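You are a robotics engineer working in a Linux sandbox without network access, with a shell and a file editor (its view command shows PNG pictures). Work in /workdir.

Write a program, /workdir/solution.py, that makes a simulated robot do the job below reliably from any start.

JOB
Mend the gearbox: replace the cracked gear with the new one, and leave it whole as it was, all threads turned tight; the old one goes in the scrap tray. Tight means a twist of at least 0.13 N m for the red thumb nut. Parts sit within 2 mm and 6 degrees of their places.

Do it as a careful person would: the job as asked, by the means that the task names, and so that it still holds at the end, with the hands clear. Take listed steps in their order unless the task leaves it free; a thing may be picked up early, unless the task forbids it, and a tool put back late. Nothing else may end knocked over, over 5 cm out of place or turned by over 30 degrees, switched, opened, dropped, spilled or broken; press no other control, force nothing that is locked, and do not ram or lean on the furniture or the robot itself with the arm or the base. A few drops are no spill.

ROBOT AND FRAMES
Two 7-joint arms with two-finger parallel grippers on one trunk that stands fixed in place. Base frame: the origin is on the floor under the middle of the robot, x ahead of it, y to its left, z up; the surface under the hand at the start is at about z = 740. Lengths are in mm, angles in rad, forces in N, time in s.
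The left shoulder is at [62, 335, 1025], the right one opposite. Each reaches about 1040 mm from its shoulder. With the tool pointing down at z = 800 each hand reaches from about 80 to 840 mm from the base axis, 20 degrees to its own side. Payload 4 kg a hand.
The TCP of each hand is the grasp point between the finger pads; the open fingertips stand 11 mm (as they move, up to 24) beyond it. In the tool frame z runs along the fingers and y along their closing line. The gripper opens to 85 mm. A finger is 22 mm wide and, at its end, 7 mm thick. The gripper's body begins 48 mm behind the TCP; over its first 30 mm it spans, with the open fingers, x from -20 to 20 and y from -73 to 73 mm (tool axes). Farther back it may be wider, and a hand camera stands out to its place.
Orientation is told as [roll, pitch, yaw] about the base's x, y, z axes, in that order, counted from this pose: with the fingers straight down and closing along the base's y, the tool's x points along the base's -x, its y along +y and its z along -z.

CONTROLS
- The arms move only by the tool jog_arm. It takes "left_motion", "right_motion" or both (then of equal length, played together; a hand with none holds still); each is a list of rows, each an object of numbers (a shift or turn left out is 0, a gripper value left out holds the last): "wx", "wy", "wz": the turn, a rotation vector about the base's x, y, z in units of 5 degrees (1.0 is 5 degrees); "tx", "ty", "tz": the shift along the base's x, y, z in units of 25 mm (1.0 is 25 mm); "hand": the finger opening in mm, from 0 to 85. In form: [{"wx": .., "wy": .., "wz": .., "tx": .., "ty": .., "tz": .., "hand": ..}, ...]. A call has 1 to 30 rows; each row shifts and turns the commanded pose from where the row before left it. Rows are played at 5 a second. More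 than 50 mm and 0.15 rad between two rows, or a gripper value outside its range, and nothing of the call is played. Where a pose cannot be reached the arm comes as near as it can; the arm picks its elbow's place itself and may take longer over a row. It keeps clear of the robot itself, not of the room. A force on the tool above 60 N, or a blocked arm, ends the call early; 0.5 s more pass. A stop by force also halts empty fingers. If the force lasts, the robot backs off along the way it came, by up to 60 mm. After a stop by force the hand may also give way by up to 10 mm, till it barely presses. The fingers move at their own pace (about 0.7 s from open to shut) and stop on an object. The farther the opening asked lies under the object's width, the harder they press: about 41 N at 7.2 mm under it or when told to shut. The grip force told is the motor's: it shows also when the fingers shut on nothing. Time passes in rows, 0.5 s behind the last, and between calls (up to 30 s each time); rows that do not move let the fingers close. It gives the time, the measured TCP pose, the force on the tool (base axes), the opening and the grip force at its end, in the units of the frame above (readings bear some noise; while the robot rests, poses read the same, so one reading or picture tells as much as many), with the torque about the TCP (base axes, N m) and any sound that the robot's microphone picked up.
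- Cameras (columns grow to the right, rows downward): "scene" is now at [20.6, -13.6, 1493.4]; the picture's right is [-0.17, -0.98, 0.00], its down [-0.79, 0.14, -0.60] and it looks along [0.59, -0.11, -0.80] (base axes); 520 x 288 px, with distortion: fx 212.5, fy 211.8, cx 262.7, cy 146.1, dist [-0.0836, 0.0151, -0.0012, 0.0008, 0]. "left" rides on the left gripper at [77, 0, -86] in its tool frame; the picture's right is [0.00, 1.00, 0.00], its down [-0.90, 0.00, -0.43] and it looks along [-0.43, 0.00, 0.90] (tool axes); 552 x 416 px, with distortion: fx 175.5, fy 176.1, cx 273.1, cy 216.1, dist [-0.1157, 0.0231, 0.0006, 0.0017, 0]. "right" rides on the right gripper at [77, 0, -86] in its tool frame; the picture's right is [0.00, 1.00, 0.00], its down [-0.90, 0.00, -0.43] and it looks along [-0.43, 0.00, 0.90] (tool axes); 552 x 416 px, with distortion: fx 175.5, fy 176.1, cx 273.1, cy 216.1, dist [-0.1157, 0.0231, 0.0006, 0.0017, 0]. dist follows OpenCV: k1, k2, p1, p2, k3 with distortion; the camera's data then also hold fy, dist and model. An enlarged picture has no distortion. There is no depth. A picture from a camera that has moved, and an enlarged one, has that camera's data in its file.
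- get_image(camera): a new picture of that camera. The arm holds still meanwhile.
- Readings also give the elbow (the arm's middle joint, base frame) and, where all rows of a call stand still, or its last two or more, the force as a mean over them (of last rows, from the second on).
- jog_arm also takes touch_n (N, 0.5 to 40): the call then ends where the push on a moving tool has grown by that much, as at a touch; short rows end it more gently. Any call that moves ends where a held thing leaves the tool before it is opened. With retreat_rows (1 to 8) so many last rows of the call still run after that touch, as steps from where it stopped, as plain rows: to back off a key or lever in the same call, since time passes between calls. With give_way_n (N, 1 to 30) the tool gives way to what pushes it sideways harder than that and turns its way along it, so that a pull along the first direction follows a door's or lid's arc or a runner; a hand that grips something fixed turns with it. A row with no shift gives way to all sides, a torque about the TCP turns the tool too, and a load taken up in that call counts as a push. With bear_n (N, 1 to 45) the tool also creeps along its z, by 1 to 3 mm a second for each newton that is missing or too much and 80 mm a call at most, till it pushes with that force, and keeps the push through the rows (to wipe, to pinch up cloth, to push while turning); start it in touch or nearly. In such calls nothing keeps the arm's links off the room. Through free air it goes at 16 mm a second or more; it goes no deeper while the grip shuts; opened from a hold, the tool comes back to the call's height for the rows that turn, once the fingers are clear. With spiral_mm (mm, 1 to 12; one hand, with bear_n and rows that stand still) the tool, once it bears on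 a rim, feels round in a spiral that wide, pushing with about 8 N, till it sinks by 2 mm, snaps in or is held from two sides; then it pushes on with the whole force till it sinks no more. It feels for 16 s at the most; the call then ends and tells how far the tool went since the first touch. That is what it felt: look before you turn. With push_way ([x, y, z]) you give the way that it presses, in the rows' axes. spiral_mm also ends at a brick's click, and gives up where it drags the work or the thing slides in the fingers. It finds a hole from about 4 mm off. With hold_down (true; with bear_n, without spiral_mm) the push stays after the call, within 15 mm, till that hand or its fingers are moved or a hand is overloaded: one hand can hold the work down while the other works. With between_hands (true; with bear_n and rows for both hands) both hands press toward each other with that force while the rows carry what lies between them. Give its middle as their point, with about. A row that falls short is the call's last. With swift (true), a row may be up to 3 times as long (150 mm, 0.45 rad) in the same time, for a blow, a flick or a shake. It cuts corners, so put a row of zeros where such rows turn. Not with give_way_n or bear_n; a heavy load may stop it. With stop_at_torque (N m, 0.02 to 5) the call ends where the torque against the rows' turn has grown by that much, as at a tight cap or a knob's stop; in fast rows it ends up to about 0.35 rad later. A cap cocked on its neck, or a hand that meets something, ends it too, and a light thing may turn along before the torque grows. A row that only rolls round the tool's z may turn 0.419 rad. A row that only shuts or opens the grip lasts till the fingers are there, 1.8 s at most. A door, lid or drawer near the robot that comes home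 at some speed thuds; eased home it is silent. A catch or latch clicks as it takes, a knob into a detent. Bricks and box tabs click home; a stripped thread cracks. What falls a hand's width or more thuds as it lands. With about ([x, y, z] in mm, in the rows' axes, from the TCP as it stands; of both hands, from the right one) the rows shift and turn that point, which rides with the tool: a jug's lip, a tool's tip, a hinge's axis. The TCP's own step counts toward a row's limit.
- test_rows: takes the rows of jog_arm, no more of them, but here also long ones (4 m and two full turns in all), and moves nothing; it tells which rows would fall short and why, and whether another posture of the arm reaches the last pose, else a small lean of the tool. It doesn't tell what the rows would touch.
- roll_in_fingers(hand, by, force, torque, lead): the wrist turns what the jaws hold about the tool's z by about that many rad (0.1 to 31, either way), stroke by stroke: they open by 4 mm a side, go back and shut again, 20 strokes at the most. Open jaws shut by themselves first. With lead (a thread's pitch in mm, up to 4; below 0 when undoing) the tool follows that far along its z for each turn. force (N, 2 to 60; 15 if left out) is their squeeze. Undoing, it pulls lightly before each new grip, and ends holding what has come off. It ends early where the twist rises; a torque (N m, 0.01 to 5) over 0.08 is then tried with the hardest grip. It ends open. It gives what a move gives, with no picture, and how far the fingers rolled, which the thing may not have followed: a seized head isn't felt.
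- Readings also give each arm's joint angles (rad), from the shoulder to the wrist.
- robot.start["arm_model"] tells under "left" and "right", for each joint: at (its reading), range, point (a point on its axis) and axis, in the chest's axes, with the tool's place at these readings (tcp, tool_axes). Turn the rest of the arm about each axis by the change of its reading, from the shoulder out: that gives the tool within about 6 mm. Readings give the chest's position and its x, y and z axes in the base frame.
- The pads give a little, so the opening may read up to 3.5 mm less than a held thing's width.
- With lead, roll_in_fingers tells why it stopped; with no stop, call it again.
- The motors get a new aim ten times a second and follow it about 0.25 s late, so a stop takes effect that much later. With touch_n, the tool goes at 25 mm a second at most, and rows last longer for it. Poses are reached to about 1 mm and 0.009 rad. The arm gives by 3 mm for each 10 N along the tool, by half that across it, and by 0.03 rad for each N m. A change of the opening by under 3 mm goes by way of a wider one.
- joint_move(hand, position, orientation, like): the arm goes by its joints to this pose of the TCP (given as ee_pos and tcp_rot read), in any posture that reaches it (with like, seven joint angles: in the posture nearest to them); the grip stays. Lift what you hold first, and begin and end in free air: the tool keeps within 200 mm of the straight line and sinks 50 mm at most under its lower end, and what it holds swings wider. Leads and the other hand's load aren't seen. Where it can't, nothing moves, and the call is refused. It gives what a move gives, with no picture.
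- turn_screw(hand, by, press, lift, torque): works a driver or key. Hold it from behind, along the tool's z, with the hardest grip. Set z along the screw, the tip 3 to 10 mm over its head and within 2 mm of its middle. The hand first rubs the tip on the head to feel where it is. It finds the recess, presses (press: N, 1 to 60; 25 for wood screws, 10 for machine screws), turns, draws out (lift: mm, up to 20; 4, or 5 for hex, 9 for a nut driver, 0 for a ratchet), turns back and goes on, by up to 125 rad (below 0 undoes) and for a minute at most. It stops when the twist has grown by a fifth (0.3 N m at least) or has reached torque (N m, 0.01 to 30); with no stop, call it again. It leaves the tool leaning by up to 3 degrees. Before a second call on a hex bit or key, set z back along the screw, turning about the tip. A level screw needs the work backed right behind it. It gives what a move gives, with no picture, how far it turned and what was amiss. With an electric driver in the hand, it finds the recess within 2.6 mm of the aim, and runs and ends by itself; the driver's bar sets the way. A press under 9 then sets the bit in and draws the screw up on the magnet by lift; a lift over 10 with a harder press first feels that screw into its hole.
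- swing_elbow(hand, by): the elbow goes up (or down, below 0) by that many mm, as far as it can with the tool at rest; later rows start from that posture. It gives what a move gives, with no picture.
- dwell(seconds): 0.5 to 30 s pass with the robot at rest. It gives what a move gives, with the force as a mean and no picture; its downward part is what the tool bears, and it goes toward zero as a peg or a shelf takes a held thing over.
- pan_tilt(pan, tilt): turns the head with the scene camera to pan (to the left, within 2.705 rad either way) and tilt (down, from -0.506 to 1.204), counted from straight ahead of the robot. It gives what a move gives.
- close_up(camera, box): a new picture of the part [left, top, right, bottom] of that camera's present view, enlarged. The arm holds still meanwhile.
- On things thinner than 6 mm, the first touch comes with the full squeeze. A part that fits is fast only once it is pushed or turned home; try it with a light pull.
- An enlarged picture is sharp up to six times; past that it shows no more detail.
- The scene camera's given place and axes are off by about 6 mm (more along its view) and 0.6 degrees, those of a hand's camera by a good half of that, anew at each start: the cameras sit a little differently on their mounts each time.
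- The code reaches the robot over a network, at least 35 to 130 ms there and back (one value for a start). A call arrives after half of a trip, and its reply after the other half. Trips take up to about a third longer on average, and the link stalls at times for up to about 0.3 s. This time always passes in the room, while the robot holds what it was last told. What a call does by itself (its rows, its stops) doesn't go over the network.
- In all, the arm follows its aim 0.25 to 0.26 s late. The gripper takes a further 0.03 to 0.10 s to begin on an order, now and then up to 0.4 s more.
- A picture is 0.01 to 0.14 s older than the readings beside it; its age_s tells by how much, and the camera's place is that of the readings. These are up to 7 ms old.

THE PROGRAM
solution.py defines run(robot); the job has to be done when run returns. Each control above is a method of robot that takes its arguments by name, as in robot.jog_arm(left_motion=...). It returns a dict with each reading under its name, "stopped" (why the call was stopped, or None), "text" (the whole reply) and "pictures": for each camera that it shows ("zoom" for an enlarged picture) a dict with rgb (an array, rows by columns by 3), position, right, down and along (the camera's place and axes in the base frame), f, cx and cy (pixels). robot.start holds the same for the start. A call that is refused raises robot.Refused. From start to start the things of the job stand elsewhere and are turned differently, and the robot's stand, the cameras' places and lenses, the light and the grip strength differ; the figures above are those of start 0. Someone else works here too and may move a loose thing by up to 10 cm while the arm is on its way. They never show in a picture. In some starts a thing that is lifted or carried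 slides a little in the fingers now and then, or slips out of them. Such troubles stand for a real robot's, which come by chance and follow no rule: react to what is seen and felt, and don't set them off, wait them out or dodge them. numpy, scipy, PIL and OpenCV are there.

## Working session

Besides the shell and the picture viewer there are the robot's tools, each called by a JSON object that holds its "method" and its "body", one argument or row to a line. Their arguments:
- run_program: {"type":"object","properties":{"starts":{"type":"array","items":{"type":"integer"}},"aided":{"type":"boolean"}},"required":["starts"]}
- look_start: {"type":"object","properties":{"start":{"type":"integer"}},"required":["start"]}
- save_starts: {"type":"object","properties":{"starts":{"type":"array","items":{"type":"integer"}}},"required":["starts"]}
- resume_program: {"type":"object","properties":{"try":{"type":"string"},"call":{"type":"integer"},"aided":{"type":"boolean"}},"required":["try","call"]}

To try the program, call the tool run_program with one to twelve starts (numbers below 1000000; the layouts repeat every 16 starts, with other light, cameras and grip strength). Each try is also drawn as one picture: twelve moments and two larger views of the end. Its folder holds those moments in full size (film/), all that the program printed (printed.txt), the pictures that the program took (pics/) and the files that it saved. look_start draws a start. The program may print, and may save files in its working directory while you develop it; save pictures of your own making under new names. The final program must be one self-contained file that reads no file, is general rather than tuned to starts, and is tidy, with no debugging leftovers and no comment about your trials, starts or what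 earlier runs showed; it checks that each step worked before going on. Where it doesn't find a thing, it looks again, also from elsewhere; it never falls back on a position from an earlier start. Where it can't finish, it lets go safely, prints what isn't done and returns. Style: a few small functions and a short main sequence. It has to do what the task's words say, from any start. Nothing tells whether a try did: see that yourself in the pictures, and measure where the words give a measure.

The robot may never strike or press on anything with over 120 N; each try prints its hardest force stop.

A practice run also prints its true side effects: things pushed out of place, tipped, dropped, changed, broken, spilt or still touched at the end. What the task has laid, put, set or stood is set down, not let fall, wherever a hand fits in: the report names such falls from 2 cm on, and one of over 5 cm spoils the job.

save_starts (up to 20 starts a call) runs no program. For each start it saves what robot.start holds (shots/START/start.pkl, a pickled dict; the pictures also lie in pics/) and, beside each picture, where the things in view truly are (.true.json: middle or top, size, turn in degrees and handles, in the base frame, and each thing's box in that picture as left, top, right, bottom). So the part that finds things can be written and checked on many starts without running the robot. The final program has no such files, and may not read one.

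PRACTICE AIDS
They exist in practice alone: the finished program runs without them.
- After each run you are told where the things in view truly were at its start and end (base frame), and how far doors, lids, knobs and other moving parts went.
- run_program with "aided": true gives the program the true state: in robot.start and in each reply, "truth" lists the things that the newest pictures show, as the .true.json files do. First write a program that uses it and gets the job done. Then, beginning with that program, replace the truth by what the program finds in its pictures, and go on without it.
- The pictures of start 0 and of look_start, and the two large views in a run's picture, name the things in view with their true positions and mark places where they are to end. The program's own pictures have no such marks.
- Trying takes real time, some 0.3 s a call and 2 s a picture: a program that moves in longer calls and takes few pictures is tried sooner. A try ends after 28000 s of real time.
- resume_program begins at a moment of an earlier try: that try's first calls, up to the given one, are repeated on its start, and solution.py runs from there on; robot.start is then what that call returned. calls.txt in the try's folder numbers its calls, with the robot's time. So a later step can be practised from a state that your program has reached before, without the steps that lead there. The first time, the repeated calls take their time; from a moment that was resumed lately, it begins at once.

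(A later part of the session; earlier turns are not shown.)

```bash
cd /workdir; ls; cat main.py
```

```text
all_scene.png
an.py
base_exp.py
build.sh
ctx.sh
dev_tail.py
exp_full.py
exp_nut_tail.py
exp_settle_tail.py
exp_sleeve_tail.py
exp_slip.py
m1.png
m2.png
m3.png
main.py
main_v1.py
mont.py
mounts.pkl
ortho.py
pics
pm.py
runs
shots
solution.py
start0
summ.py
t1.py
t2.py
t3.py
t4.py
t5.py
t6.py
t7.py
t8.py
t9.py
v2.py
vis.py
"""Mend the gearbox: strip it, scrap the cracked gear, fit the new one and build it up again.

The right arm does the work and its hand camera does the seeing. Lengths are in mm, angles in rad.
A part's place is the middle of its underside. The hand's yaw is 0 with its fingers closing along y;
its lean turns it about that closing line, with the wrist going away from the camera.
"""
from collections import namedtuple
from dataclasses import dataclass
from itertools import permutations

import cv2
import numpy as np
from scipy.optimize import least_squares
from scipy.spatial import cKDTree
from scipy.spatial.transform import Rotation

UP = np.array([0.0, 0.0, 1.0])

# The robot.
SHOULDER = np.array([62.0, -335.0, 1025.0])
WRIST, FINGERTIP, CAMERA = 309.0, 24.3, 77.0    # from the TCP
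FOLDED_ARM = 256.0                              # the wrist comes no nearer to the shoulder
ELBOW_UP = [0.2, 0.2, 0.0, 1.5, 0.0, 1.45, -1.8]
ACROSS = np.pi / 2                              # the yaw at which the fingers close along x
LEFT_REST = np.array([380.0, 420.0, 1120.0])

# The bench, and heights over it.
BENCH = np.array([450.0, -100.0, 740.0])
LOOKOUTS = [(430, -70, 1060), (430, -270, 1060), (430, 110, 1060)]
OTHER_LOOKOUTS = [(540, -100, 1090), (340, -100, 1060), (520, -300, 1090)]
TRAVEL, SHAFT_TOP, BAR_TOP, TRAY_FLOOR = 150.0, 88.0, 90.7, 4.0

# The gearbox, along its bar from the middle.
STUD = 102.0
SHAFTS = np.array([-42.6, -4.4, 33.8])

# The thumb nuts.
LOW_YAW, STROKE = 0.55, 2.4
THREAD = 34.0                   # a nut that is home has turned in at least this far
TIGHT = 0.28                    # N m

HUES = {'red': (0, 18), 'yellow': (42, 25), 'green': (130, 35)}

Blob = namedtuple('Blob', 'centre length breadth angle')


class Mishap(Exception):
    """A step did not work."""


@dataclass(eq=False)
class Part:
    name: str
    colour: str
    length: float
    breadth: float
    rim: float                  # height of its outline as seen from above
    height: float
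    width: float = 0.0          # between the fingers
    reach: float = 0.0          # height at which the fingertips end
    along: float = 0.0          # its seat, along the bar
    level: float = 0.0          # its seat, over the bench
    seated: bool = True
    place: np.ndarray = None    # where it was last seen, put or lost
    angle: float = ACROSS


def heading(angle):
    return np.array([np.cos(angle), np.sin(angle), 0.0])


def at_height(point, z):
    return np.array([point[0], point[1], z])


def apart(a, b):
    """Distance as seen from above."""
    return np.linalg.norm(a[:2] - b[:2])


def attitude(yaw, lean=0.0):
    return Rotation.from_euler('ZY', [yaw, lean])


# ---------------------------------------------------------------- seeing

def colour_mask(rgb, colour):
    rgb = np.maximum(rgb, 0) + 3
    hue, saturation, value = cv2.split(cv2.cvtColor(rgb, cv2.COLOR_RGB2HSV))
    if colour in HUES:
        middle, spread = HUES[colour]
        return (np.abs((hue - middle + 180) % 360 - 180) < spread) & (saturation > 0.33)
    blueness = (rgb[..., 2] - rgb[..., 0]) / value
    mat = blueness > 0.3 * np.median(np.append(blueness[blueness > 0.04], 0.2))
    return mat if colour == 'mat' else ~mat & (saturation < 0.33)


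def without_specks(mask):
    return cv2.morphologyEx(mask.astype(np.uint8), cv2.MORPH_OPEN, np.ones((3, 3))) > 0


def ring(radius):
    """The brightness slopes around a dark disc."""
    offsets = np.mgrid[-17:18, -17:18].transpose(1, 2, 0)
    distance = np.linalg.norm(offsets, axis=2, keepdims=True) + 1e-6
    weight = np.exp(-(distance - radius) ** 2 / 2)
    return (offsets / distance * weight / weight.sum()).astype(np.float32)


class View:
    """A picture and its camera, corrected by the shift and turn of the camera on its mount."""

    def __init__(self, picture, mount):
        self.picture = picture
        axes = np.column_stack([picture['right'], picture['down'], picture['along']])
        self.origin = picture['position'] + axes @ mount[:3]
        self.axes = axes @ Rotation.from_rotvec(mount[3:]).as_matrix()

    def project(self, points):
        lens = self.picture
        local = (points - self.origin) @ self.axes
        flat = local[..., :2] / np.maximum(local[..., 2:], 1)
        if 'dist' in lens:
            square = (flat ** 2).sum(-1, keepdims=True)
            flat = flat * (1 + lens['dist'][0] * square + lens['dist'][1] * square ** 2)
        return flat * [lens['f'], lens.get('fy', lens['f'])] + [lens['cx'], lens['cy']]

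    def plan(self, centre, half, step):
        """The colours on a level square around centre, and the points that they belong to."""
        ticks = np.arange(-half, half, step)
        points = np.dstack(np.meshgrid(ticks, ticks, 0.0, indexing='ij')) + centre
        pixels = self.project(points).astype(np.float32)
        return cv2.remap(self.picture['rgb'].astype(np.float32), pixels, None, cv2.INTER_CUBIC), points

    def blobs(self, colour, centre, half, step):
        """The patches of one colour on that square."""
        rgb, points = self.plan(centre, half, step)
        mask = without_specks(colour_mask(rgb, colour)).astype(np.uint8)
        found = []
        for outline in cv2.findContours(mask, cv2.RETR_LIST, cv2.CHAIN_APPROX_NONE)[0]:
            outline = outline[:, 0, ::-1].astype(np.float32) * np.float32(step)
            if cv2.contourArea(outline, oriented=True) > 20:
                moments, (_, sides, degrees) = cv2.moments(outline), cv2.minAreaRect(outline)
                middle = points[0, 0] + np.array([moments['m10'], moments['m01'], 0]) / moments['m00']
                angle = np.radians(degrees + 90 * (sides[1] > sides[0]))
                found.append(Blob(middle, max(sides) + step, min(sides) + step, angle))
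        return found

    def circles(self, centre, half, radius, tint=(1, 1, 1)):
        """The middles of the dark discs of about that radius on that square, the clearest first."""
        step = radius / 12
        rgb, points = self.plan(centre, half + 19 * step, step)
        slope = np.dstack(np.gradient(cv2.GaussianBlur(rgb @ np.float32(tint), (0, 0), 1)))
        slope /= cv2.dilate(np.linalg.norm(slope, axis=2), np.ones((7, 7)))[..., None] + 1
        score = np.max([cv2.matchTemplate(slope, ring(size), cv2.TM_CCORR) for size in (10, 11, 12, 13, 14.3)], 0)
        peaks = (score == cv2.dilate(score, np.ones((25, 25)))) & (score > 0.42)
        found = []
        for i, j in sorted(np.argwhere(peaks[2:-2, 2:-2]), key=lambda peak: -score[tuple(peak + 2)]):
            weight = np.maximum(score[i:i + 5, j:j + 5, None] - 0.85 * score[i + 2, j + 2], 0)
            found.append((points[i + 17:i + 22, j + 17:j + 22] * weight).sum((0, 1)) / weight.sum())
        return found


def spot_gearbox(view):
    """Two red nuts with the green and the yellow gear between them: their middle and direction."""
    def centres(colour, height, least, most):
        blobs = view.blobs(colour, BENCH + height * UP, 480, 1.5)
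        return [blob.centre for blob in blobs if least < blob.length < most]

    gears = [centres('green', 63, 20, 75), centres('yellow', 53, 15, 75)]
    for first, second in permutations(centres('red', 98, 14, 42), 2):
        middle, axis = (first + second) / 2, (second - first) / apart(first, second)
        if abs(apart(first, second) - 2 * STUD) < 20 and all(
                any(apart(gear, middle + along * axis) < 35 for gear in seen) for seen, along in zip(gears, SHAFTS)):
            return middle, axis
    return None


def shaft_holes(view, middle, axis):
    """The bar's three inner holes, in the order of the axis."""
    span = SHAFTS[2] - SHAFTS[0]
    for first, second, third in permutations(view.circles(middle, 66, 3.45)[:12], 3):
        if apart(first + third, 2 * second) < 3 and apart((third - first) / span, axis) < 0.25:
            return np.array([first, second, third])
    return None


def solve_mount(sightings, middle, axis):
    """The camera's error on its mount and the middle hole, from the holes' pixels in several pictures."""
    def misses(guess):
        mount, holes = guess[:6], guess[6:9] + np.outer([-1, 0, 1], guess[9:])
        offsets = [(View(picture, mount).project(holes) - pixels).ravel() for picture, pixels in sightings]
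        return np.concatenate(offsets + [mount[:3] / 10, mount[3:] / 0.02])

    guess = np.concatenate([np.zeros(6), middle, axis * (SHAFTS[1] - SHAFTS[0])])
    best = least_squares(misses, guess, loss='soft_l1', f_scale=0.5, x_scale='jac')
    if len(sightings) < 5 or np.median(np.abs(best.fun)) > 1:
        raise Mishap('the views of the bar do not agree')
    return best.x[:6], best.x[6:9]


def spot_bar(view, middle):
    """The loose bar, by its five holes; their uneven spacing tells its ends apart."""
    holes = view.circles(middle, 150, 3.45)[:16]
    for first, last in permutations(holes, 2):
        centre, axis = (first + last) / 2, (last - first) / apart(first, last)
        if abs(apart(first, last) - 2 * STUD) < 5 and sum(
                any(apart(hole, centre + along * axis) < 2 for hole in holes) for along in SHAFTS) >= 2:
            return centre, np.arctan2(axis[1], axis[0])
    return None


def is_cracked(view, centre):
    """The worn gear has a dark ring inside its teeth."""
    rgb, points = view.plan(centre, 23, 0.3)
    distance = np.linalg.norm(points - centre, axis=2)
    groove, face = (np.median(rgb[np.abs(distance - radius) < 0.4, 0]) for radius in (21, 19))
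    return groove < 0.8 * face


# ---------------------------------------------------------------- moving

def row(shift=(0, 0, 0), turn=(0, 0, 0)):
    values = [*np.divide(shift, 25), *np.degrees(turn) / 5]
    return {key: float(value) for key, value in zip(('tx', 'ty', 'tz', 'wx', 'wy', 'wz'), values) if value}


def spin(angle, step=0.41):
    count = int(np.ceil(abs(angle) / step))
    return [row(turn=angle / count * UP) for _ in range(count)]


def tcp_for(part, place, yaw, lean=0.0):
    """Where the TCP is while the hand holds a part that stands at that place."""
    fingertip = place + (part.reach + 11 * abs(np.sin(lean))) * UP
    return fingertip + FINGERTIP * attitude(yaw, lean).apply(UP)


class Hand:
    """The right hand and its camera. Every move checks that the hand's load is still in it."""

    def __init__(self, robot):
        self.robot, self.reading = robot, robot.start
        self.mount = np.zeros(6)
        self.load = None
        self.first_pose = self.position, self.rotation

    @property
    def position(self):
        return np.array(self.reading['right_ee_pos'])

    @property
    def rotation(self):
        return Rotation.from_euler('xyz', self.reading['right_tcp_rot'])

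    @property
    def yaw(self):
        """Counted on past half a turn, as the wrist is wound."""
        yaw, wound = self.rotation.as_euler('ZYX')[0], self.reading['right_joint angles'][6] + np.pi
        return yaw + 2 * np.pi * round((wound - yaw) / (2 * np.pi))

    @property
    def lean(self):
        return self.rotation.as_euler('ZYX')[1]

    def holds(self, part):
        return abs(self.reading['right_grip_width'] - part.width) < 3 and self.reading['right_finger_force'] > 10

    def play(self, rows, **options):
        """Runs the rows and tells whether something stopped them."""
        for first in range(0, len(rows), 30):
            self.reading = self.robot.jog_arm(right_motion=rows[first:first + 30], **options)
            if self.load and not self.holds(self.load):
                part, self.load = self.load, None
                part.place = at_height(self.position, part.place[2])
                raise Mishap(f'the {part.name} slipped out of the fingers')
            if self.reading['stopped']:
                return True
        return False

    def go(self, position, yaw=None, lean=None, step=40, **options):
        """Spins to that yaw, then goes straight to that position. Tells whether something stopped it."""
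        yaw = self.yaw if yaw is None else yaw
        lean = self.lean if lean is None else lean
        swing = yaw - self.yaw if abs(yaw - self.yaw) > 0.1 else 0.0
        turn = (attitude(yaw, lean) * (Rotation.from_rotvec(swing * UP) * self.rotation).inv()).as_rotvec()
        shift = position - self.position
        count = int(max(np.linalg.norm(shift) / step, np.linalg.norm(turn) / 0.12)) + 1
        rows = spin(swing, 0.41 if abs(self.lean) < 0.02 else 0.14) + [row(shift / count, turn / count)] * count
        return self.play(rows + [{}], **options)

    def settle(self, position, yaw, lean=0.0):
        """Goes there and works off what the arm falls short by."""
        self.go(position, yaw, lean)
        for _ in range(4):
            if np.linalg.norm(position - self.position) < 0.5:
                return
            self.play([row(np.clip(0.7 * (position - self.position), -3, 3)), {}])
        if np.linalg.norm(position - self.position) > 2:
            raise Mishap('the hand does not get to its place')

    def lower(self, position, step=5, **pose):
        """Feels its way down to that position. Gives the height at which it touched something, over it."""
        touched = self.go(position, step=step, touch_n=4, **pose)
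        return max(self.position[2] - position[2], 0.01) if touched else 0.0

    def tug(self, rows):
        """Runs the rows, then tells by a light pull whether the gripped thing is fast."""
        self.play(rows + [row(4 * UP), {}, {}])
        force = self.reading.get('right_mean force', self.reading['right_contact_force'])
        fast = force[2] < -2 or self.go(self.position + 8 * UP, step=3, touch_n=8)
        if fast:
            self.play([row(-4 * UP)])
        return fast

    def grip(self, opening):
        self.load = None
        self.play([{'hand': float(opening)}, {}, {}])

    def look(self, centre, half):
        """An enlarged picture of the level square around centre."""
        first_position, first_rotation = self.first_pose
        edge = centre + half * np.array([heading(angle) for angle in np.arange(12) * np.pi / 6])
        as_at_first = first_position + (first_rotation * self.rotation.inv()).apply(edge - self.position)
        whole = self.robot.start['pictures']['right']
        pixels = View(whole, self.mount).project(as_at_first)
        box = np.clip([pixels.min(0) - 3, pixels.max(0) + 3], 0, whole['rgb'].shape[1::-1])
        reply = self.robot.close_up(camera='right', box=box.astype(int).ravel().tolist())
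        return View(reply['pictures']['zoom'], self.mount)

    def survey(self, lookouts):
        """Wide pictures of the bench from high up."""
< truncated lines 371-435 >
...   except Mishap as mishap:
                print(f'{mishap}')

    # Finding things

    def find_gearbox(self):
        views = self.hand.survey(LOOKOUTS)
        found = next(filter(None, map(spot_gearbox, views)), None)
        if not found:
            found = next(filter(None, map(spot_gearbox, self.hand.survey(OTHER_LOOKOUTS))), None)
        if not found:
            raise Mishap('the gearbox is not in sight')
        middle, axis = found
        hole = self.calibrate(at_height(middle + SHAFTS[1] * axis, BENCH[2] + BAR_TOP), axis)
        self.origin, self.yaw = hole - SHAFTS[1] * axis - BAR_TOP * UP, np.arctan2(axis[1], axis[0])
        first, second = (self.nut_top(nut) for nut in self.nuts)
        if abs(apart(first, second) - 2 * STUD) > 2:
            raise Mishap('the nuts are not where the bar puts them')
        self.origin = at_height((first + second) / 2, self.origin[2])
        self.yaw = np.arctan2(*(second - first)[1::-1])
        self.map_bench([View(view.picture, self.hand.mount) for view in views])

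    def calibrate(self, middle, axis):
        """Looks at the bar's holes from all round, to learn how the camera sits. Gives the middle hole."""
        sightings = []
        for yaw, lean, aside, distance in ((ACROSS, 0, 50, 170), (ACROSS, 0, 70, 85), (ACROSS, 0.4, 40, 80),
                                           (ACROSS, -0.4, 40, 80), (ACROSS, 0, 10, 70), (0.5, 0, 70, 75),
                                           (0.5, 0, 40, 150), (2.8, 0, 40, 150), (2.8, 0, 60, 70)):
            self.hand.go(middle + attitude(yaw, lean).apply([aside, 0, distance]), yaw, lean)
            view = self.hand.look(middle, 58 if sightings else 75)
            holes = shaft_holes(view, middle, axis)
            if holes is not None:
                sightings.append((view.picture, view.project(holes)))
                middle = holes[1] if len(sightings) == 1 else middle
        self.hand.mount, hole = solve_mount(sightings, middle, axis)
        return hole

    def nut_top(self, nut):
        top = self.seat(nut) + nut.height * UP
        self.hand.go(self.over(top + 60 * heading(ACROSS)), ACROSS, 0.0)
        circles = self.hand.look(top, 25).circles(top, 10, 9.8, tint=(-1, 1, 0))
        if not circles:
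            raise Mishap('a thumb nut is not on its stud')
        return circles[0]

    def map_bench(self, views):
        """Notes where the mat is free, what stands tall on it or around it, and where the loose things lie."""
        plans = [view.plan(self.origin, 520, 4) for view in views]
        points = plans[0][1][..., :2]
        taken = without_specks(~np.any([colour_mask(rgb, 'mat') for rgb, _ in plans], 0))
        tall = without_specks(np.all([colour_mask(rgb, 'grey') for rgb, _ in plans], 0))
        self.mat, self.tall, self.taken = cKDTree(points[~taken]), cKDTree(points[tall]), points[taken]
        for part in self.parts:
            part.place = self.seat(part) if part.seated else self.origin
        for part in (self.new, self.tray):
            part.place = next(iter(self.candidates(part, views)), part.place)

    def candidates(self, part, views):
        """Places on the mat where the wide views show something like that part, the likeliest first."""
        blobs = [blob for view in views for blob in view.blobs(part.colour, self.origin + part.rim * UP, 500, 1.2)
                 if 0.7 * part.length - 4 < blob.length < 1.2 * part.length + 16
                 and blob.breadth < 1.2 * part.breadth + 16
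                 and self.mat.query(blob.centre[:2])[0] < part.breadth / 2 + 12
                 and self.tall.query(blob.centre[:2])[0] > 5]
        places = []
        for blob in sorted(blobs, key=lambda blob: abs(blob.breadth - part.breadth)):
            if all(apart(blob.centre, place) > 20 for place in places):
                places.append(blob.centre - part.rim * UP)
        return places[:5]

    def locate(self, part):
        """Finds a loose part: where it was, else wherever a look over the bench shows its like."""
        if self.close_in(part, part.place):
            return
        for lookouts in (LOOKOUTS, OTHER_LOOKOUTS):
            if any(self.close_in(part, guess) for guess in self.candidates(part, self.hand.survey(lookouts))):
                return
        raise Mishap(f'the {part.name} is not in sight')

    def close_in(self, part, guess):
        """Brings the camera straight over the part, if that lies near the guess, and notes its place."""
        for _ in range(4):
            top = at_height(guess, self.origin[2] + part.rim)
            seen = self.sight_bar(top) if part is self.bar else self.sight(part, top)
            if seen is None:
                return False
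            guess = seen - part.rim * UP
            if apart(seen, top) < 8:
                part.place = guess
                return True
        return False

    def sight(self, part, top):
        self.hand.go(self.over(top + CAMERA * heading(ACROSS)), ACROSS, 0.0)
        half = part.length / 2 + 50
        view = self.hand.look(top, half)
        for blob in sorted(view.blobs(part.colour, top, half, 0.3), key=lambda blob: apart(blob.centre, top)):
            slack = 1.5 + 0.06 * part.length + apart(blob.centre, top) * 0.25
            if abs(blob.length - part.length) < slack and abs(blob.breadth - part.breadth) < slack and (
                    part not in (self.new, self.cracked) or is_cracked(view, blob.centre) == (part is self.cracked)):
                return blob.centre
        return None

    def sight_bar(self, top):
        self.hand.go(self.over(top + 45 * heading(ACROSS)) + 40 * UP, ACROSS, 0.0)
        centre, angle = spot_bar(self.hand.look(top, 150), top) or (None, None)
        if centre is not None:
            self.bar.angle = angle
        return centre

    # Planning

    def outline(self, part):
        angles = np.arange(24) * np.pi / 12
        points = np.column_stack([part.length * np.cos(angles), part.breadth * np.sin(angles), 0 * angles]) / 2
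        return attitude(self.yaw).apply(np.vstack([points, [0, 0, 0]]))[:, :2]

    def free_spot(self, part):
        """A place on the mat near the part's seat with room for it and for the hand."""
        others = [self.outline(other) + other.place[:2] for other in self.parts if other is not part]
        spots = self.origin + np.mgrid[-240:0:10, -360:360:10, 0:1].reshape(3, -1).T
        spots = spots[(np.abs((spots - self.origin) @ heading(self.yaw + ACROSS)) > 98)
                      & (self.tall.query((spots - CAMERA * heading(self.yaw))[:, :2])[0] > 50)
                      & (np.hypot(*(spots - SHOULDER).T[:2]) > 290)]
        room = cKDTree(np.vstack([self.taken, *others])).query(spots[:, None, :2] + self.outline(part))[0].min(1)
        if not np.any(room > 15):
            raise Mishap(f'there is no room for the {part.name}')
        spots = spots[room >= min(room.max(), 32)]
        return spots[np.linalg.norm(spots - self.seat(part), axis=1).argmin()]

    def posture(self, part, place, yaws):
        """The yaw and lean in which the hand reaches that place and has the most room there."""
        def cost(pose):
            tcp, turn = tcp_for(part, place, *pose), attitude(*pose)
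            cramp = max(FOLDED_ARM - np.linalg.norm(tcp + WRIST * turn.apply(UP) - SHOULDER), 0)
            corners = tcp + turn.apply([[0, -65, 60], [0, 65, 60], [-CAMERA, 0, 86]])
            crowding = np.maximum(25 - self.tall.query(corners[:, :2])[0], 0).sum()
            return 20 * cramp + crowding + 200 * abs(pose[1]) + 5 * abs(pose[0] - ACROSS)

        return min(((yaw, lean) for yaw in yaws for lean in np.arange(0, 0.4, 0.06)), key=cost)

    # Handling

    def grasp(self, part):
        """Takes the part from its seat or from wherever it lies, and lifts it."""
        hand = self.hand
        if part.seated:
            place, yaw, lean = self.seat(part), self.yaw, 0.0
            hand.go(self.over(place), yaw, lean)
        else:
            self.locate(part)
            yaws = [part.angle] if part is self.bar else ACROSS + np.arange(-1.2, 0.5, 0.2)
            place = part.place
            yaw, lean = self.posture(part, place, yaws)
            if hand.go(self.over(tcp_for(part, place, yaw, lean)), yaw, lean, touch_n=6):
                raise Mishap(f'the way to the {part.name} is blocked')
        tcp = tcp_for(part, place, yaw, lean)
        hand.grip(part.width + 14)
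        short = hand.lower(tcp, yaw=yaw, lean=lean)
        if short < (11 if part.seated else 6):
            hand.settle(tcp + (short + 2 if short else 0) * UP, yaw, lean)
            hand.grip(0)
        if not hand.holds(part):
            part.seated = False
            raise Mishap(f'the fingers missed the {part.name}')
        if part.seated and part in self.nuts:
            self.unscrew(part)
        hand.load = part
        self.rise()
        part.seated = False

    def set_down(self, part, place, yaw, lean):
        hand, tcp = self.hand, tcp_for(part, place, yaw, lean)
        self.rise()
        hand.go(self.over(tcp), yaw, lean)
        short = hand.lower(tcp + 12 * UP, yaw=yaw, lean=lean)
        short = short + 12 if short else hand.lower(tcp - 6 * UP, step=3, yaw=yaw, lean=lean) - 6
        if short > 12:
            self.taken = np.vstack([self.taken, self.outline(part) + place[:2]])
            raise Mishap(f'something is in the way of the {part.name}')
        hand.grip(part.width + 14)
        part.place, part.seated = place, False
        self.rise()

    def park(self, part):
        lean = self.hand.lean if abs(self.hand.lean) > 0.04 else 0.0
        self.set_down(part, self.free_spot(part), self.hand.yaw if lean else self.yaw, lean)

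    def slide_on(self, part):
        """Lowers the held part onto its seat, feeling for the shaft and rocking it till its teeth mesh."""
        hand, tcp = self.hand, tcp_for(part, self.seat(part), self.yaw)
        rock = 0.015 if part is self.bar else 0.3
        hand.settle(tcp + (SHAFT_TOP - part.level + (20 if part is self.bar else 12)) * UP, self.yaw)
        for angle in (rock, -2 * rock, 2 * rock, -2 * rock, rock, None):
            hand.lower(at_height(hand.position, tcp[2] - 4), step=3)
            gap = hand.position[2] - tcp[2]
            if abs(gap) < 1.5:
                return
            if angle is None or gap < 0:
                break
            if gap > SHAFT_TOP - part.level - 3:
                hand.play([{}] * 3, bear_n=6, spiral_mm=3)
            else:
                hand.play(spin(angle, 0.03), bear_n=4)
        raise Mishap(f'the {part.name} does not go down to its seat')

    def regrip(self, nut, yaw, turned):
        """Opens, swings round to that yaw, and gives the rows that grip the nut, undone that far, squarely."""
        hand = self.hand
        hand.play([{'hand': 29.0}] + spin(yaw - hand.yaw))
        tcp = tcp_for(nut, self.seat(nut), yaw) + turned / (2 * np.pi) * UP
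        level = (attitude(hand.yaw) * hand.rotation.inv()).as_rotvec()
        return [row(0.5 * (tcp - hand.position), 0.3 * level), {'hand': 0.0}]

    def unscrew(self, nut):
        """Turns the nut up, stroke by stroke, till it follows a light pull."""
        for stroke in range(24):
            fast = self.hand.tug(self.regrip(nut, LOW_YAW, min(stroke, 15) * STROKE) + spin(STROKE))
            if not self.hand.holds(nut):
                break
            if not fast:
                return
        raise Mishap('the thumb nut does not come off')

    def start_thread(self, nut):
        """Turns the held nut on the tip of its stud till the thread has caught."""
        hand, tcp = self.hand, tcp_for(nut, self.seat(nut), self.yaw)
        for _ in range(3):
            hand.settle(tcp + 16 * UP, LOW_YAW + STROKE)
            if not 2 < hand.lower(tcp, step=3) < 9:
                break
            hand.play(spin(-STROKE), bear_n=5)
            if hand.tug([]):
                hand.load = None
                return
        raise Mishap('the thumb nut does not catch its thread')

    def screw_on(self, nut):
        """Runs the nut down in strokes, then rolls it till it has stood the full twist twice in a row."""
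        hand, turned, stands = self.hand, STROKE, 0
        self.start_thread(nut)
        for _ in range(22):
            if turned < THREAD:
                rows = self.regrip(nut, LOW_YAW + STROKE, THREAD + 3 - turned)
                hand.play(rows + spin(-STROKE) + [{}], stop_at_torque=TIGHT)
                turned += (LOW_YAW + STROKE - hand.yaw) * hand.holds(nut)
        if turned < THREAD:
            raise Mishap('the thumb nut does not run down its thread')
        for _ in range(16):
            hand.play(self.regrip(nut, 2.0, 0))
            if not hand.holds(nut):
                break
            hand.reading = hand.robot.roll_in_fingers(hand='right', by=2.0, lead=1.0, force=30, torque=TIGHT)
            stands = stands + 1 if 'rose to the torque asked for' in hand.reading['text'] else 0
            if stands == 2:
                return
        raise Mishap('the thumb nut does not get tight')

    # Steps

    def take_off(self, part):
        self.grasp(part)
        self.park(part)

    def scrap(self, gear):
        self.grasp(gear)
        if abs(self.hand.lean) > 0.04:
            raise Mishap(f'the {gear.name} needs a fresh grip')
        self.locate(self.tray)
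        floor = self.tray.place + TRAY_FLOOR * UP
        self.set_down(gear, floor, *self.posture(gear, floor, ACROSS + np.arange(-1.2, 0.5, 0.2)))
        self.locate(self.tray)
        self.close_in(gear, self.tray.place)
        if apart(gear.place, self.tray.place) > 42:
            raise Mishap(f'the {gear.name} is not in the tray')

    def put_on(self, part):
        self.grasp(part)
        if abs(self.hand.lean) > 0.04:
            raise Mishap(f'the {part.name} needs a fresh grip')
        self.hand.go(self.over(self.seat(part)), self.yaw, 0.0)
        part.seated = True
        if part in self.nuts:
            self.screw_on(part)
        else:
            self.slide_on(part)
        self.hand.grip(part.width + 12)
        part.place = self.seat(part)
        self.rise()


def run(robot):
    job = Job(robot)
    steps = [(job.find_gearbox,)]
    steps += [(job.take_off, part) for part in (*job.nuts, job.bar, job.sleeve, job.green)]
    steps += [(job.scrap, job.cracked)]
    steps += [(job.put_on, part) for part in (job.new, job.green, job.sleeve, job.bar, *job.nuts)]
    try:
        take_up_posture(job.hand)
        while steps:
            job.attempt(*steps[0])
            steps.pop(0)
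        print('The gearbox is mended and the cracked gear lies in the scrap tray.')
    except (Mishap, robot.Refused) as reason:
        print(f'Stopped: {reason}. Not done:')
        for step, *parts in steps:
            print(' ', step.__name__.replace('_', ' '), *(part.name for part in parts))
        job.free_hand()
    job.hand.go(np.array(LOOKOUTS[0]), ACROSS, 0.0)
```

```bash
cd /workdir; cat dev_tail.py; cat build.sh; cat ctx.sh; cat pm.py; cat vis.py; cat t9.py
```

```text
# ---- development only
import pickle as _pk, builtins as _b, sys as _sys, time as _time, traceback as _tb
_LOG=open('log.txt','w',buffering=1)
def _log(*a): _b.print(*a,file=_LOG)
def print(*a): _log('PRINT',*a); _b.print(*a)
class _Spy:
    def __init__(s,robot): s.r=robot; s.start=robot.start; s.Refused=robot.Refused; s.n=0; s.c=0; s.last=robot.start
    def __getattr__(s,name):
        def call(**k):
            f=_sys._getframe(1); st=[]
            while f and f.f_code.co_name!='_run':
                if f.f_code.co_name not in('play','attempt','run','<genexpr>'): st.append(f.f_code.co_name)
                if f.f_code.co_name in('take_off','put_on','scrap'): st[-1]=st[-1]+':'+(f.f_locals.get('part') or f.f_locals.get('gear')).name.split()[0]
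                f=f.f_back
            st='>'.join(st[::-1])
            r=getattr(s.r,name)(**k); s.c+=1
            if name in('close_up','get_image'):
                s.n+=1; fn='%03d_%s.pkl'%(s.n,st.replace('>','-').replace(':','_'))
                _pk.dump(dict(pic=list(r['pictures'].values())[0],truth=r.get('truth'),mount=_JOB[0].hand.mount,origin=_JOB[0].origin,yaw=_JOB[0].yaw,r={a:v for a,v in s.last.items() if a not in('pictures','truth','arm_model')}),open(fn,'wb'))
                _log(s.c,'PIC',fn,k.get('box'))
            else:
                s.last=r; h='right'
                known=('ee_pos','tcp_rot','contact_force','mean force','moment','grip_width','finger_force','joint angles','elbow','chest','head pan','t:','joints allow')
                extra=[l[:130].replace('the force on the tool changed by as much as was asked; the commanded pose now','touch') for l in r['text'].split('\n') if not any(x in l[:32] for x in known)]
                _log(s.c,st,r['t'],r[h+'_ee_pos'],r[h+'_tcp_rot'],'F',r.get(h+'_mean force',r[h+'_contact_force']),'Mz',r[h+'_moment'][2],'w',r[h+'_grip_width'],r[h+'_finger_force'],'j7',r[h+'_joint angles'][6],'el',np.round(r[h+'_elbow']).astype(int).tolist(),extra or '')
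            return r
        return call
_JOB=[]
_init=Job.__init__
def _i(s,robot): _JOB.append(s); _init(s,robot)
Job.__init__=_i
def _wrap(cls,name,after):
    f=getattr(cls,name)
    def g(s,*a,**k):
        r=f(s,*a,**k); _log('  #',name,after(s,r,*a)); return r
    g.__name__=name; setattr(cls,name,g)
_wrap(Job,'find_gearbox',lambda s,r:(s.origin.round(2).tolist(),round(s.yaw,4),s.hand.mount.round(4).tolist(),s.new.place.round().tolist(),s.tray.place.round().tolist()))
_wrap(Job,'close_in',lambda s,r,p,g:(p.name,r,p.place.round(1).tolist(),round(p.angle,3)))
_wrap(Job,'posture',lambda s,r,*a:np.round(r,2).tolist())
_wrap(Job,'free_spot',lambda s,r,p:(p.name,(r-s.origin).round().tolist()))
_main=run
def _run(robot):
    try: _main(_Spy(robot))
    except Exception: _log(_tb.format_exc()); raise
    finally: _log('cpu',_time.process_time())
run=_run
cat main.py dev_tail.py > solution.py
# usage: ctx.sh run before after [max]
grep -m ${4:-1} -B$2 -A$3 "^PRINT" runs/$1/log.txt | sed -e 's/np.float64//g' -e 's/ j7 .* el \[[^]]*\]//' -e 's/, / /g' -e "s/the commanded pose.*//" -e "s/lies on the row.*//" | cut -c1-210
import sys,pickle,glob
from PIL import Image, ImageDraw
out=sys.argv[1]; cols=int(sys.argv[2]); sc=float(sys.argv[3]); fs=sys.argv[4:]
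ims=[Image.fromarray(pickle.load(open(f,'rb'))['pic']['rgb']) for f in fs]
ims=[i.resize((int(i.width*sc),int(i.height*sc)),Image.LANCZOS) for i in ims]
w=max(i.width for i in ims); h=max(i.height for i in ims)
m=Image.new('RGB',(w*cols,h*((len(ims)+cols-1)//cols)))
for k,i in enumerate(ims):
    ImageDraw.Draw(i).text((3,3),'/'.join(fs[k].split('/')[-2:]),fill=(255,255,0))
    m.paste(i,(w*(k%cols),h*(k//cols)))
m.save(out)
import numpy as np, cv2, pickle, glob
from scipy.spatial.transform import Rotation as Rot
from scipy.optimize import least_squares
from functools import cached_property
class View:
    def __init__(s,pic,mount=np.zeros(6)):
        s.pic=pic; s.rgb=pic['rgb']
        R=np.stack([pic['right'],pic['down'],pic['along']],1)
        s.p=pic['position']+R@mount[:3]; s.R=R@Rot.from_rotvec(mount[3:6]).as_matrix()
        s.f=np.array([pic['f'],pic.get('fy',pic['f'])])*(1+(mount[6] if len(mount)>6 else 0)); s.c=np.array([pic['cx'],pic['cy']])
    def project(s,P):
        q=(P-s.p)@s.R; n=q[...,:2]/q[...,2:]
        if 'dist' in s.pic:
            r2=(n*n).sum(-1,keepdims=True); k=s.pic['dist']; n=n*(1+k[0]*r2+k[1]*r2**2)
        return n*s.f+s.c
    def plan(s,c,half,z,res):
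        g=np.arange(-half,half+res/2,res)
        X,Y=np.meshgrid(c[0]-g,c[1]-g,indexing='ij')
        uv=s.project(np.stack([X,Y,np.full_like(X,z)],-1)).astype(np.float32)
        return cv2.remap(s.rgb,uv[...,0],uv[...,1],cv2.INTER_CUBIC)
    @cached_property
    def edges(s):
        im=cv2.GaussianBlur(np.log(s.rgb.astype(np.float32)+12),(0,0),1.0)
        gx,gy=cv2.Sobel(im,-1,1,0,scale=1/8),cv2.Sobel(im,-1,0,1,scale=1/8)
        top=cv2.dilate((gx*gx+gy*gy).sum(2),np.ones((5,5)))+.02**2
        return np.dstack([(gx*gx-gy*gy).sum(2)/top,(2*gx*gy).sum(2)/top])
    def agree(s,P,T):
        uv=s.project(P); t=s.project(P+.1*T)-uv
        sh=uv.shape[:-1]; m=uv.reshape(-1,sh[-1],2).astype(np.float32)
        e=np.concatenate([cv2.remap(s.edges,m[i:i+30000],None,cv2.INTER_LINEAR) for i in range(0,len(m),30000)]).reshape(*sh,2)
        a,b=t[...,0],t[...,1]
        return (e[...,0]*(b*b-a*a)-e[...,1]*2*a*b)/(a*a+b*b+1e-12)
def ring(r,z=0,x=0,y=0,n=40):
    a=np.arange(n)*2*np.pi/n; c,s_=np.cos(a),np.sin(a)
    return np.stack([np.stack([x+r*c,y+r*s_,z+0*a],1),np.stack([-s_,c,0*a],1)])
def slide(v,model,at,span,step=.5):
    at=np.array(at,float)
    for span,step in ((span,step),(step,step/8)):
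        g=np.arange(-span,span+step/2,step); d=np.stack([*np.meshgrid(g,g),np.zeros((len(g),)*2)],-1).reshape(-1,3)+at
        sc=v.agree(model[0]+d[:,None],model[1]).mean(1); at=d[sc.argmax()]
    return at,sc.max()
def load(f): return pickle.load(open(f,'rb'))
def tr(d,name): return [np.array(t['centre']) for t in d['truth'] if name in t['name'] and 'centre' in t]
def calib(run,verbose=True,nf=6):
    ds=[load(f) for f in sorted(glob.glob(run+'/*cal.pkl'))]
    c=tr(ds[0],'bridge')[0]
    F=np.array([[0,-102,842],[0,-42.5,830],[0,-4.2,830],[0,34.1,830],[0,102,842.]])
    rad=[2.9,3.3,3.3,3.3,2.9]
    obs=[]
    for d in ds:
        v=View(d['pic'])
        M=np.concatenate([ring(r,p[2],p[0],p[1]) for r,p in zip(rad,F)]+[ring(9.8,p[2],p[0],p[1]) for p in F[[0,4]]],1)
        at,sc=slide(v,M,[*c[:2],0],10)
        o=[]
        for k,(r,p) in enumerate(zip(rad,F)):
            q,s=slide(v,ring(r),at+p,1.5,.25)
            rs=np.arange(2,4.5,.05); best=rs[np.argmax([v.agree(ring(x)[0]+q,ring(x)[1]).mean() for x in rs])]
            o.append((round(s,2),round(best,2)))
            if s>.5: obs.append((d['pic'],k,v.project(q)))
        if verbose: print((at[:2]-c[:2]).round(1),round(sc,2),[tuple(map(float,x)) for x in o])
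    def res(x):
        P=x[7:].reshape(5,3)
        return np.concatenate([View(pic,x[:nf]).project(P[k])-uv for pic,k,uv in obs]+[x[:3]/30,x[3:7]/.05])
    r=least_squares(res,np.r_[np.zeros(7),(F+[*c[:2],0]).ravel()],loss='soft_l1',f_scale=.3,x_scale='jac')
    if verbose:
        print(r.x[:3].round(2),np.degrees(r.x[3:6]).round(2),r.x[6].round(4),'rms',np.sqrt(np.mean(r.fun**2)).round(2)); print((r.x[7:].reshape(5,3)-[*c[:2],0]).round(2).tolist())
    return r.x[:nf]
if __name__=='__main__':
    for r in ['runs/009_start0','runs/009_start2','runs/009_start9']: calib(r)
    for r in ['runs/008_start5']: calib(r); calib(r,nf=7)
import glob,sys,re
from main import *
from vis import load
from PIL import Image
np.set_printoptions(precision=1,suppress=True,linewidth=220)
def show(files,colour,rim,half,step,out):
    ims=[]
    for f in files:
        d=load(f); v=View(d['pic'],d['mount']); p=np.array(d['r']['right_ee_pos'])
        top=at_height(p-CAMERA*heading(ACROSS),d['origin'][2]+rim)
        rgb,_=v.plan(top,half,step); m=colour_mask(rgb,colour); w=without_specks(m)
        ims.append(np.vstack([np.clip(rgb,0,255),np.dstack([m*255,w*255,w*255])]).astype(np.uint8))
        print(f[5:22],[(round(b.length,1),round(b.breadth,1),round(float(apart(b.centre,top)),1)) for b in v.blobs(colour,top,half,step)])
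    Image.fromarray(np.hstack(ims)).save(out)
if __name__=='__main__':
    show([sorted(glob.glob(r+'/*put_on_sleeve*sight*'))[0] for r in sorted(glob.glob('runs/016*'))],'yellow',19,18,.3,'m1.png')
    show([sorted(glob.glob(r+'/*scrap*sight*'))[0] for r in sorted(glob.glob('runs/016*'))],'red',28,110,1.8,'m2.png')
    a,b=Image.open('m1.png'),Image.open('m2.png'); m=Image.new('RGB',(max(a.width,b.width),a.height+b.height)); m.paste(a,(0,0)); m.paste(b,(0,a.height)); m.save('m3.png')
```

```bash
cd /workdir; sed -n 290,375p main.py; sh build.sh; ls runs; ls runs/016_start40 | tail -30; ls runs/017_start34 | tail; ls shots | head -30
```

```text
        return self.play(rows + [{}], **options)

    def settle(self, position, yaw, lean=0.0):
        """Goes there and works off what the arm falls short by."""
        self.go(position, yaw, lean)
        for _ in range(4):
            if np.linalg.norm(position - self.position) < 0.5:
                return
            self.play([row(np.clip(0.7 * (position - self.position), -3, 3)), {}])
        if np.linalg.norm(position - self.position) > 2:
            raise Mishap('the hand does not get to its place')

    def lower(self, position, step=5, **pose):
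        """Feels its way down to that position. Gives the height at which it touched something, over it."""
        touched = self.go(position, step=step, touch_n=4, **pose)
        return max(self.position[2] - position[2], 0.01) if touched else 0.0

    def tug(self, rows):
        """Runs the rows, then tells by a light pull whether the gripped thing is fast."""
        self.play(rows + [row(4 * UP), {}, {}])
        force = self.reading.get('right_mean force', self.reading['right_contact_force'])
        fast = force[2] < -2 or self.go(self.position + 8 * UP, step=3, touch_n=8)
        if fast:
            self.play([row(-4 * UP)])
        return fast

    def grip(self, opening):
        self.load = None
        self.play([{'hand': float(opening)}, {}, {}])

    def look(self, centre, half):
        """An enlarged picture of the level square around centre."""
        first_position, first_rotation = self.first_pose
        edge = centre + half * np.array([heading(angle) for angle in np.arange(12) * np.pi / 6])
        as_at_first = first_position + (first_rotation * self.rotation.inv()).apply(edge - self.position)
        whole = self.robot.start['pictures']['right']
        pixels = View(whole, self.mount).project(as_at_first)
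        box = np.clip([pixels.min(0) - 3, pixels.max(0) + 3], 0, whole['rgb'].shape[1::-1])
        reply = self.robot.close_up(camera='right', box=box.astype(int).ravel().tolist())
        return View(reply['pictures']['zoom'], self.mount)

    def survey(self, lookouts):
        """Wide pictures of the bench from high up."""
        views = []
        for lookout in lookouts:
            self.go(np.array(lookout), ACROSS, 0.0)
            views.append(View(self.robot.get_image(camera='right')['pictures']['right'], self.mount))
        return views


def take_up_posture(hand):
    """Puts the left hand aside and gives the right arm a raised elbow and an unwound wrist."""
    shift = LEFT_REST - hand.reading['left_ee_pos']
    count = int(np.linalg.norm(shift) / 40) + 1
    hand.robot.jog_arm(left_motion=[row(shift[2] / 4 * UP)] * 4 + [row(at_height(shift, 0) / count)] * count)
    middle = np.array([440.0, -240.0, 1090.0])
    hand.go(middle)
    hand.reading = hand.robot.joint_move(hand='right', position=middle.tolist(), orientation=[0, 0, ACROSS],
                                         like=ELBOW_UP)


# ---------------------------------------------------------------- the job

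class Job:
    """The parts, what is known of the bench, and the steps of the repair."""

    def __init__(self, robot):
        self.hand = Hand(robot)
        self.nuts = [Part('thumb nut', 'red', 20, 20, 12, 12, 18.7, 2.5, along, 90) for along in (-STUD, STUD)]
        self.bar = Part('bar', 'grey', 226, 24, 8, 8, 24, 1.2, 0, 82)
        self.sleeve = Part('sleeve', 'yellow', 12, 12, 19, 19, 12, 3.2, SHAFTS[1], 63)
        self.green = Part('green gear', 'green', 55, 55, 8, 27, 20, 10.2, SHAFTS[0], 55)
        self.cracked = Part('cracked gear', 'yellow', 55, 55, 8, 18, 27, 9.2, SHAFTS[1], 45)
        self.new = Part('new gear', 'yellow', 55, 55, 8, 18, 27, 9.2, SHAFTS[1], 45, seated=False)
        self.tray = Part('scrap tray', 'red', 120, 120, 28, 28, seated=False)
        self.parts = [*self.nuts, self.bar, self.sleeve, self.green, self.cracked, self.new, self.tray]
        self.origin, self.yaw = BENCH, ACROSS   # the gearbox's middle on the bench, and its direction
        self.mat = self.tall = self.taken = None

    def seat(self, part):
        return self.origin + part.along * heading(self.yaw) + part.level * UP

    def over(self, point):
        return at_height(point, self.origin[2] + TRAVEL)

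    def rise(self):
002_start0
003_start0
004_start0
005_start0
006_start0
007_start0
007_start2
007_start9
008_start0
008_start2
008_start5
008_start9
009_start0
009_start2
009_start9
010_start0
010_start9
011_start1
011_start10
011_start11
011_start12
011_start13
011_start14
011_start15
011_start3
011_start4
011_start6
011_start7
011_start8
012_start16
012_start20
012_start22
012_start27
013_start16
014_start16
015_start0
016_start32
016_start33
016_start34
016_start35
016_start36
016_start37
016_start38
016_start39
016_start40
016_start41
016_start42
016_start43
017_start32
017_start33
017_start34
017_start39
017_start41
017_start43
187_put_on_thumb-grasp-locate-survey.pkl
188_put_on_thumb-grasp-locate-survey.pkl
189_put_on_thumb-grasp-locate-survey.pkl
190_put_on_thumb-grasp-locate-g-close_in-sight-look.pkl
191_put_on_thumb-grasp-locate-g-close_in-sight-look.pkl
192_put_on_thumb-grasp-locate-g-close_in-sight-look.pkl
193_put_on_thumb-grasp-locate-g-close_in-sight-look.pkl
194_put_on_thumb-grasp-locate-g-close_in-sight-look.pkl
195_put_on_thumb-grasp-locate-g-close_in-sight-look.pkl
196_put_on_thumb-grasp-locate-survey.pkl
197_put_on_thumb-grasp-locate-survey.pkl
198_put_on_thumb-grasp-locate-survey.pkl
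199_put_on_thumb-grasp-locate-g-close_in-sight-look.pkl
200_put_on_thumb-grasp-locate-g-close_in-sight-look.pkl
201_put_on_thumb-grasp-locate-g-close_in-sight-look.pkl
202_put_on_thumb-grasp-locate-g-close_in-sight-look.pkl
203_put_on_thumb-grasp-locate-g-close_in-sight-look.pkl
204_put_on_thumb-grasp-locate-g-close_in-sight-look.pkl
205_put_on_thumb-grasp-locate-survey.pkl
206_put_on_thumb-grasp-locate-survey.pkl
207_put_on_thumb-grasp-locate-survey.pkl
208_put_on_thumb-grasp-locate-g-close_in-sight-look.pkl
209_put_on_thumb-grasp-locate-g-close_in-sight-look.pkl
calls.txt
film
film.png
log.txt
pics
printed.txt
solution.py
001_lost.pkl
002_lost.pkl
calls.txt
film
film.png
log.txt
pics
printed.txt
solution.py
0
1
10
11
12
13
14
15
2
3
4
5
6
7
8
9
```

View /workdir/start0/pics/000_scene.png

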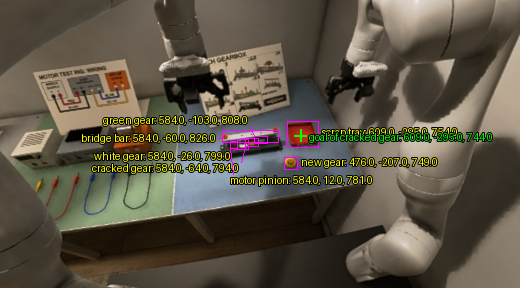

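```bash
cd /workdir; sed -n 375,402p main.py; ls runs/017_start34/film runs/017_start34/pics | head -40; cat runs/017_start34/printed.txt | tail -30; python3 pm.py m1.png 3 0.8 runs/017_start34/*.pkl runs/017_start39/*.pkl runs/017_start41/*.pkl
```

```text
    def rise(self):
        if self.hand.position[2] < self.over(self.origin)[2] - 3:
            self.hand.go(self.over(self.hand.position), step=15)

    def attempt(self, step, *parts):
        """Does a step; after a mishap it frees the hand and begins the step anew."""
        for tries_left in range(5, -1, -1):
            try:
                return step(*parts)
            except Mishap as mishap:
                print(f'{mishap}')
                self.free_hand()
                if not tries_left:
                    raise

    def free_hand(self):
        for _ in range(3):
            try:
                if not self.hand.load:
                    self.hand.grip(np.clip(self.hand.reading['right_grip_width'] + 12, 30, 85))
                    return self.rise()
                self.park(self.hand.load)
            except Mishap as mishap:
                print(f'{mishap}')

    # Finding things

    def find_gearbox(self):
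runs/017_start34/film:
00_0s.png
01_32s.png
02_51s.png
03_75s.png
04_103s.png
05_126s.png
06_158s.png
07_194s.png
08_245s.png
09_306s.png
10_362s.png
11_426s.png

runs/017_start34/pics:
000_left.json
000_left.png
000_right.json
000_right.png
000_scene.json
000_scene.png
007_right.json
007_right.png
009_right.json
009_right.png
012_right.json
012_right.png
014_zoom.json
014_zoom.png
016_zoom.json
016_zoom.png
019_zoom.json
019_zoom.png
021_zoom.json
021_zoom.png
023_zoom.json
023_zoom.png
026_zoom.json
026_zoom.png
028_zoom.json
```

View /workdir/m1.png

```text
read_image /workdir/m1.png failed: ret.returncode=1, ret.stderr=b'convert: the picture is 1323x4995 pixels; each side may be at most 4096\n'
```

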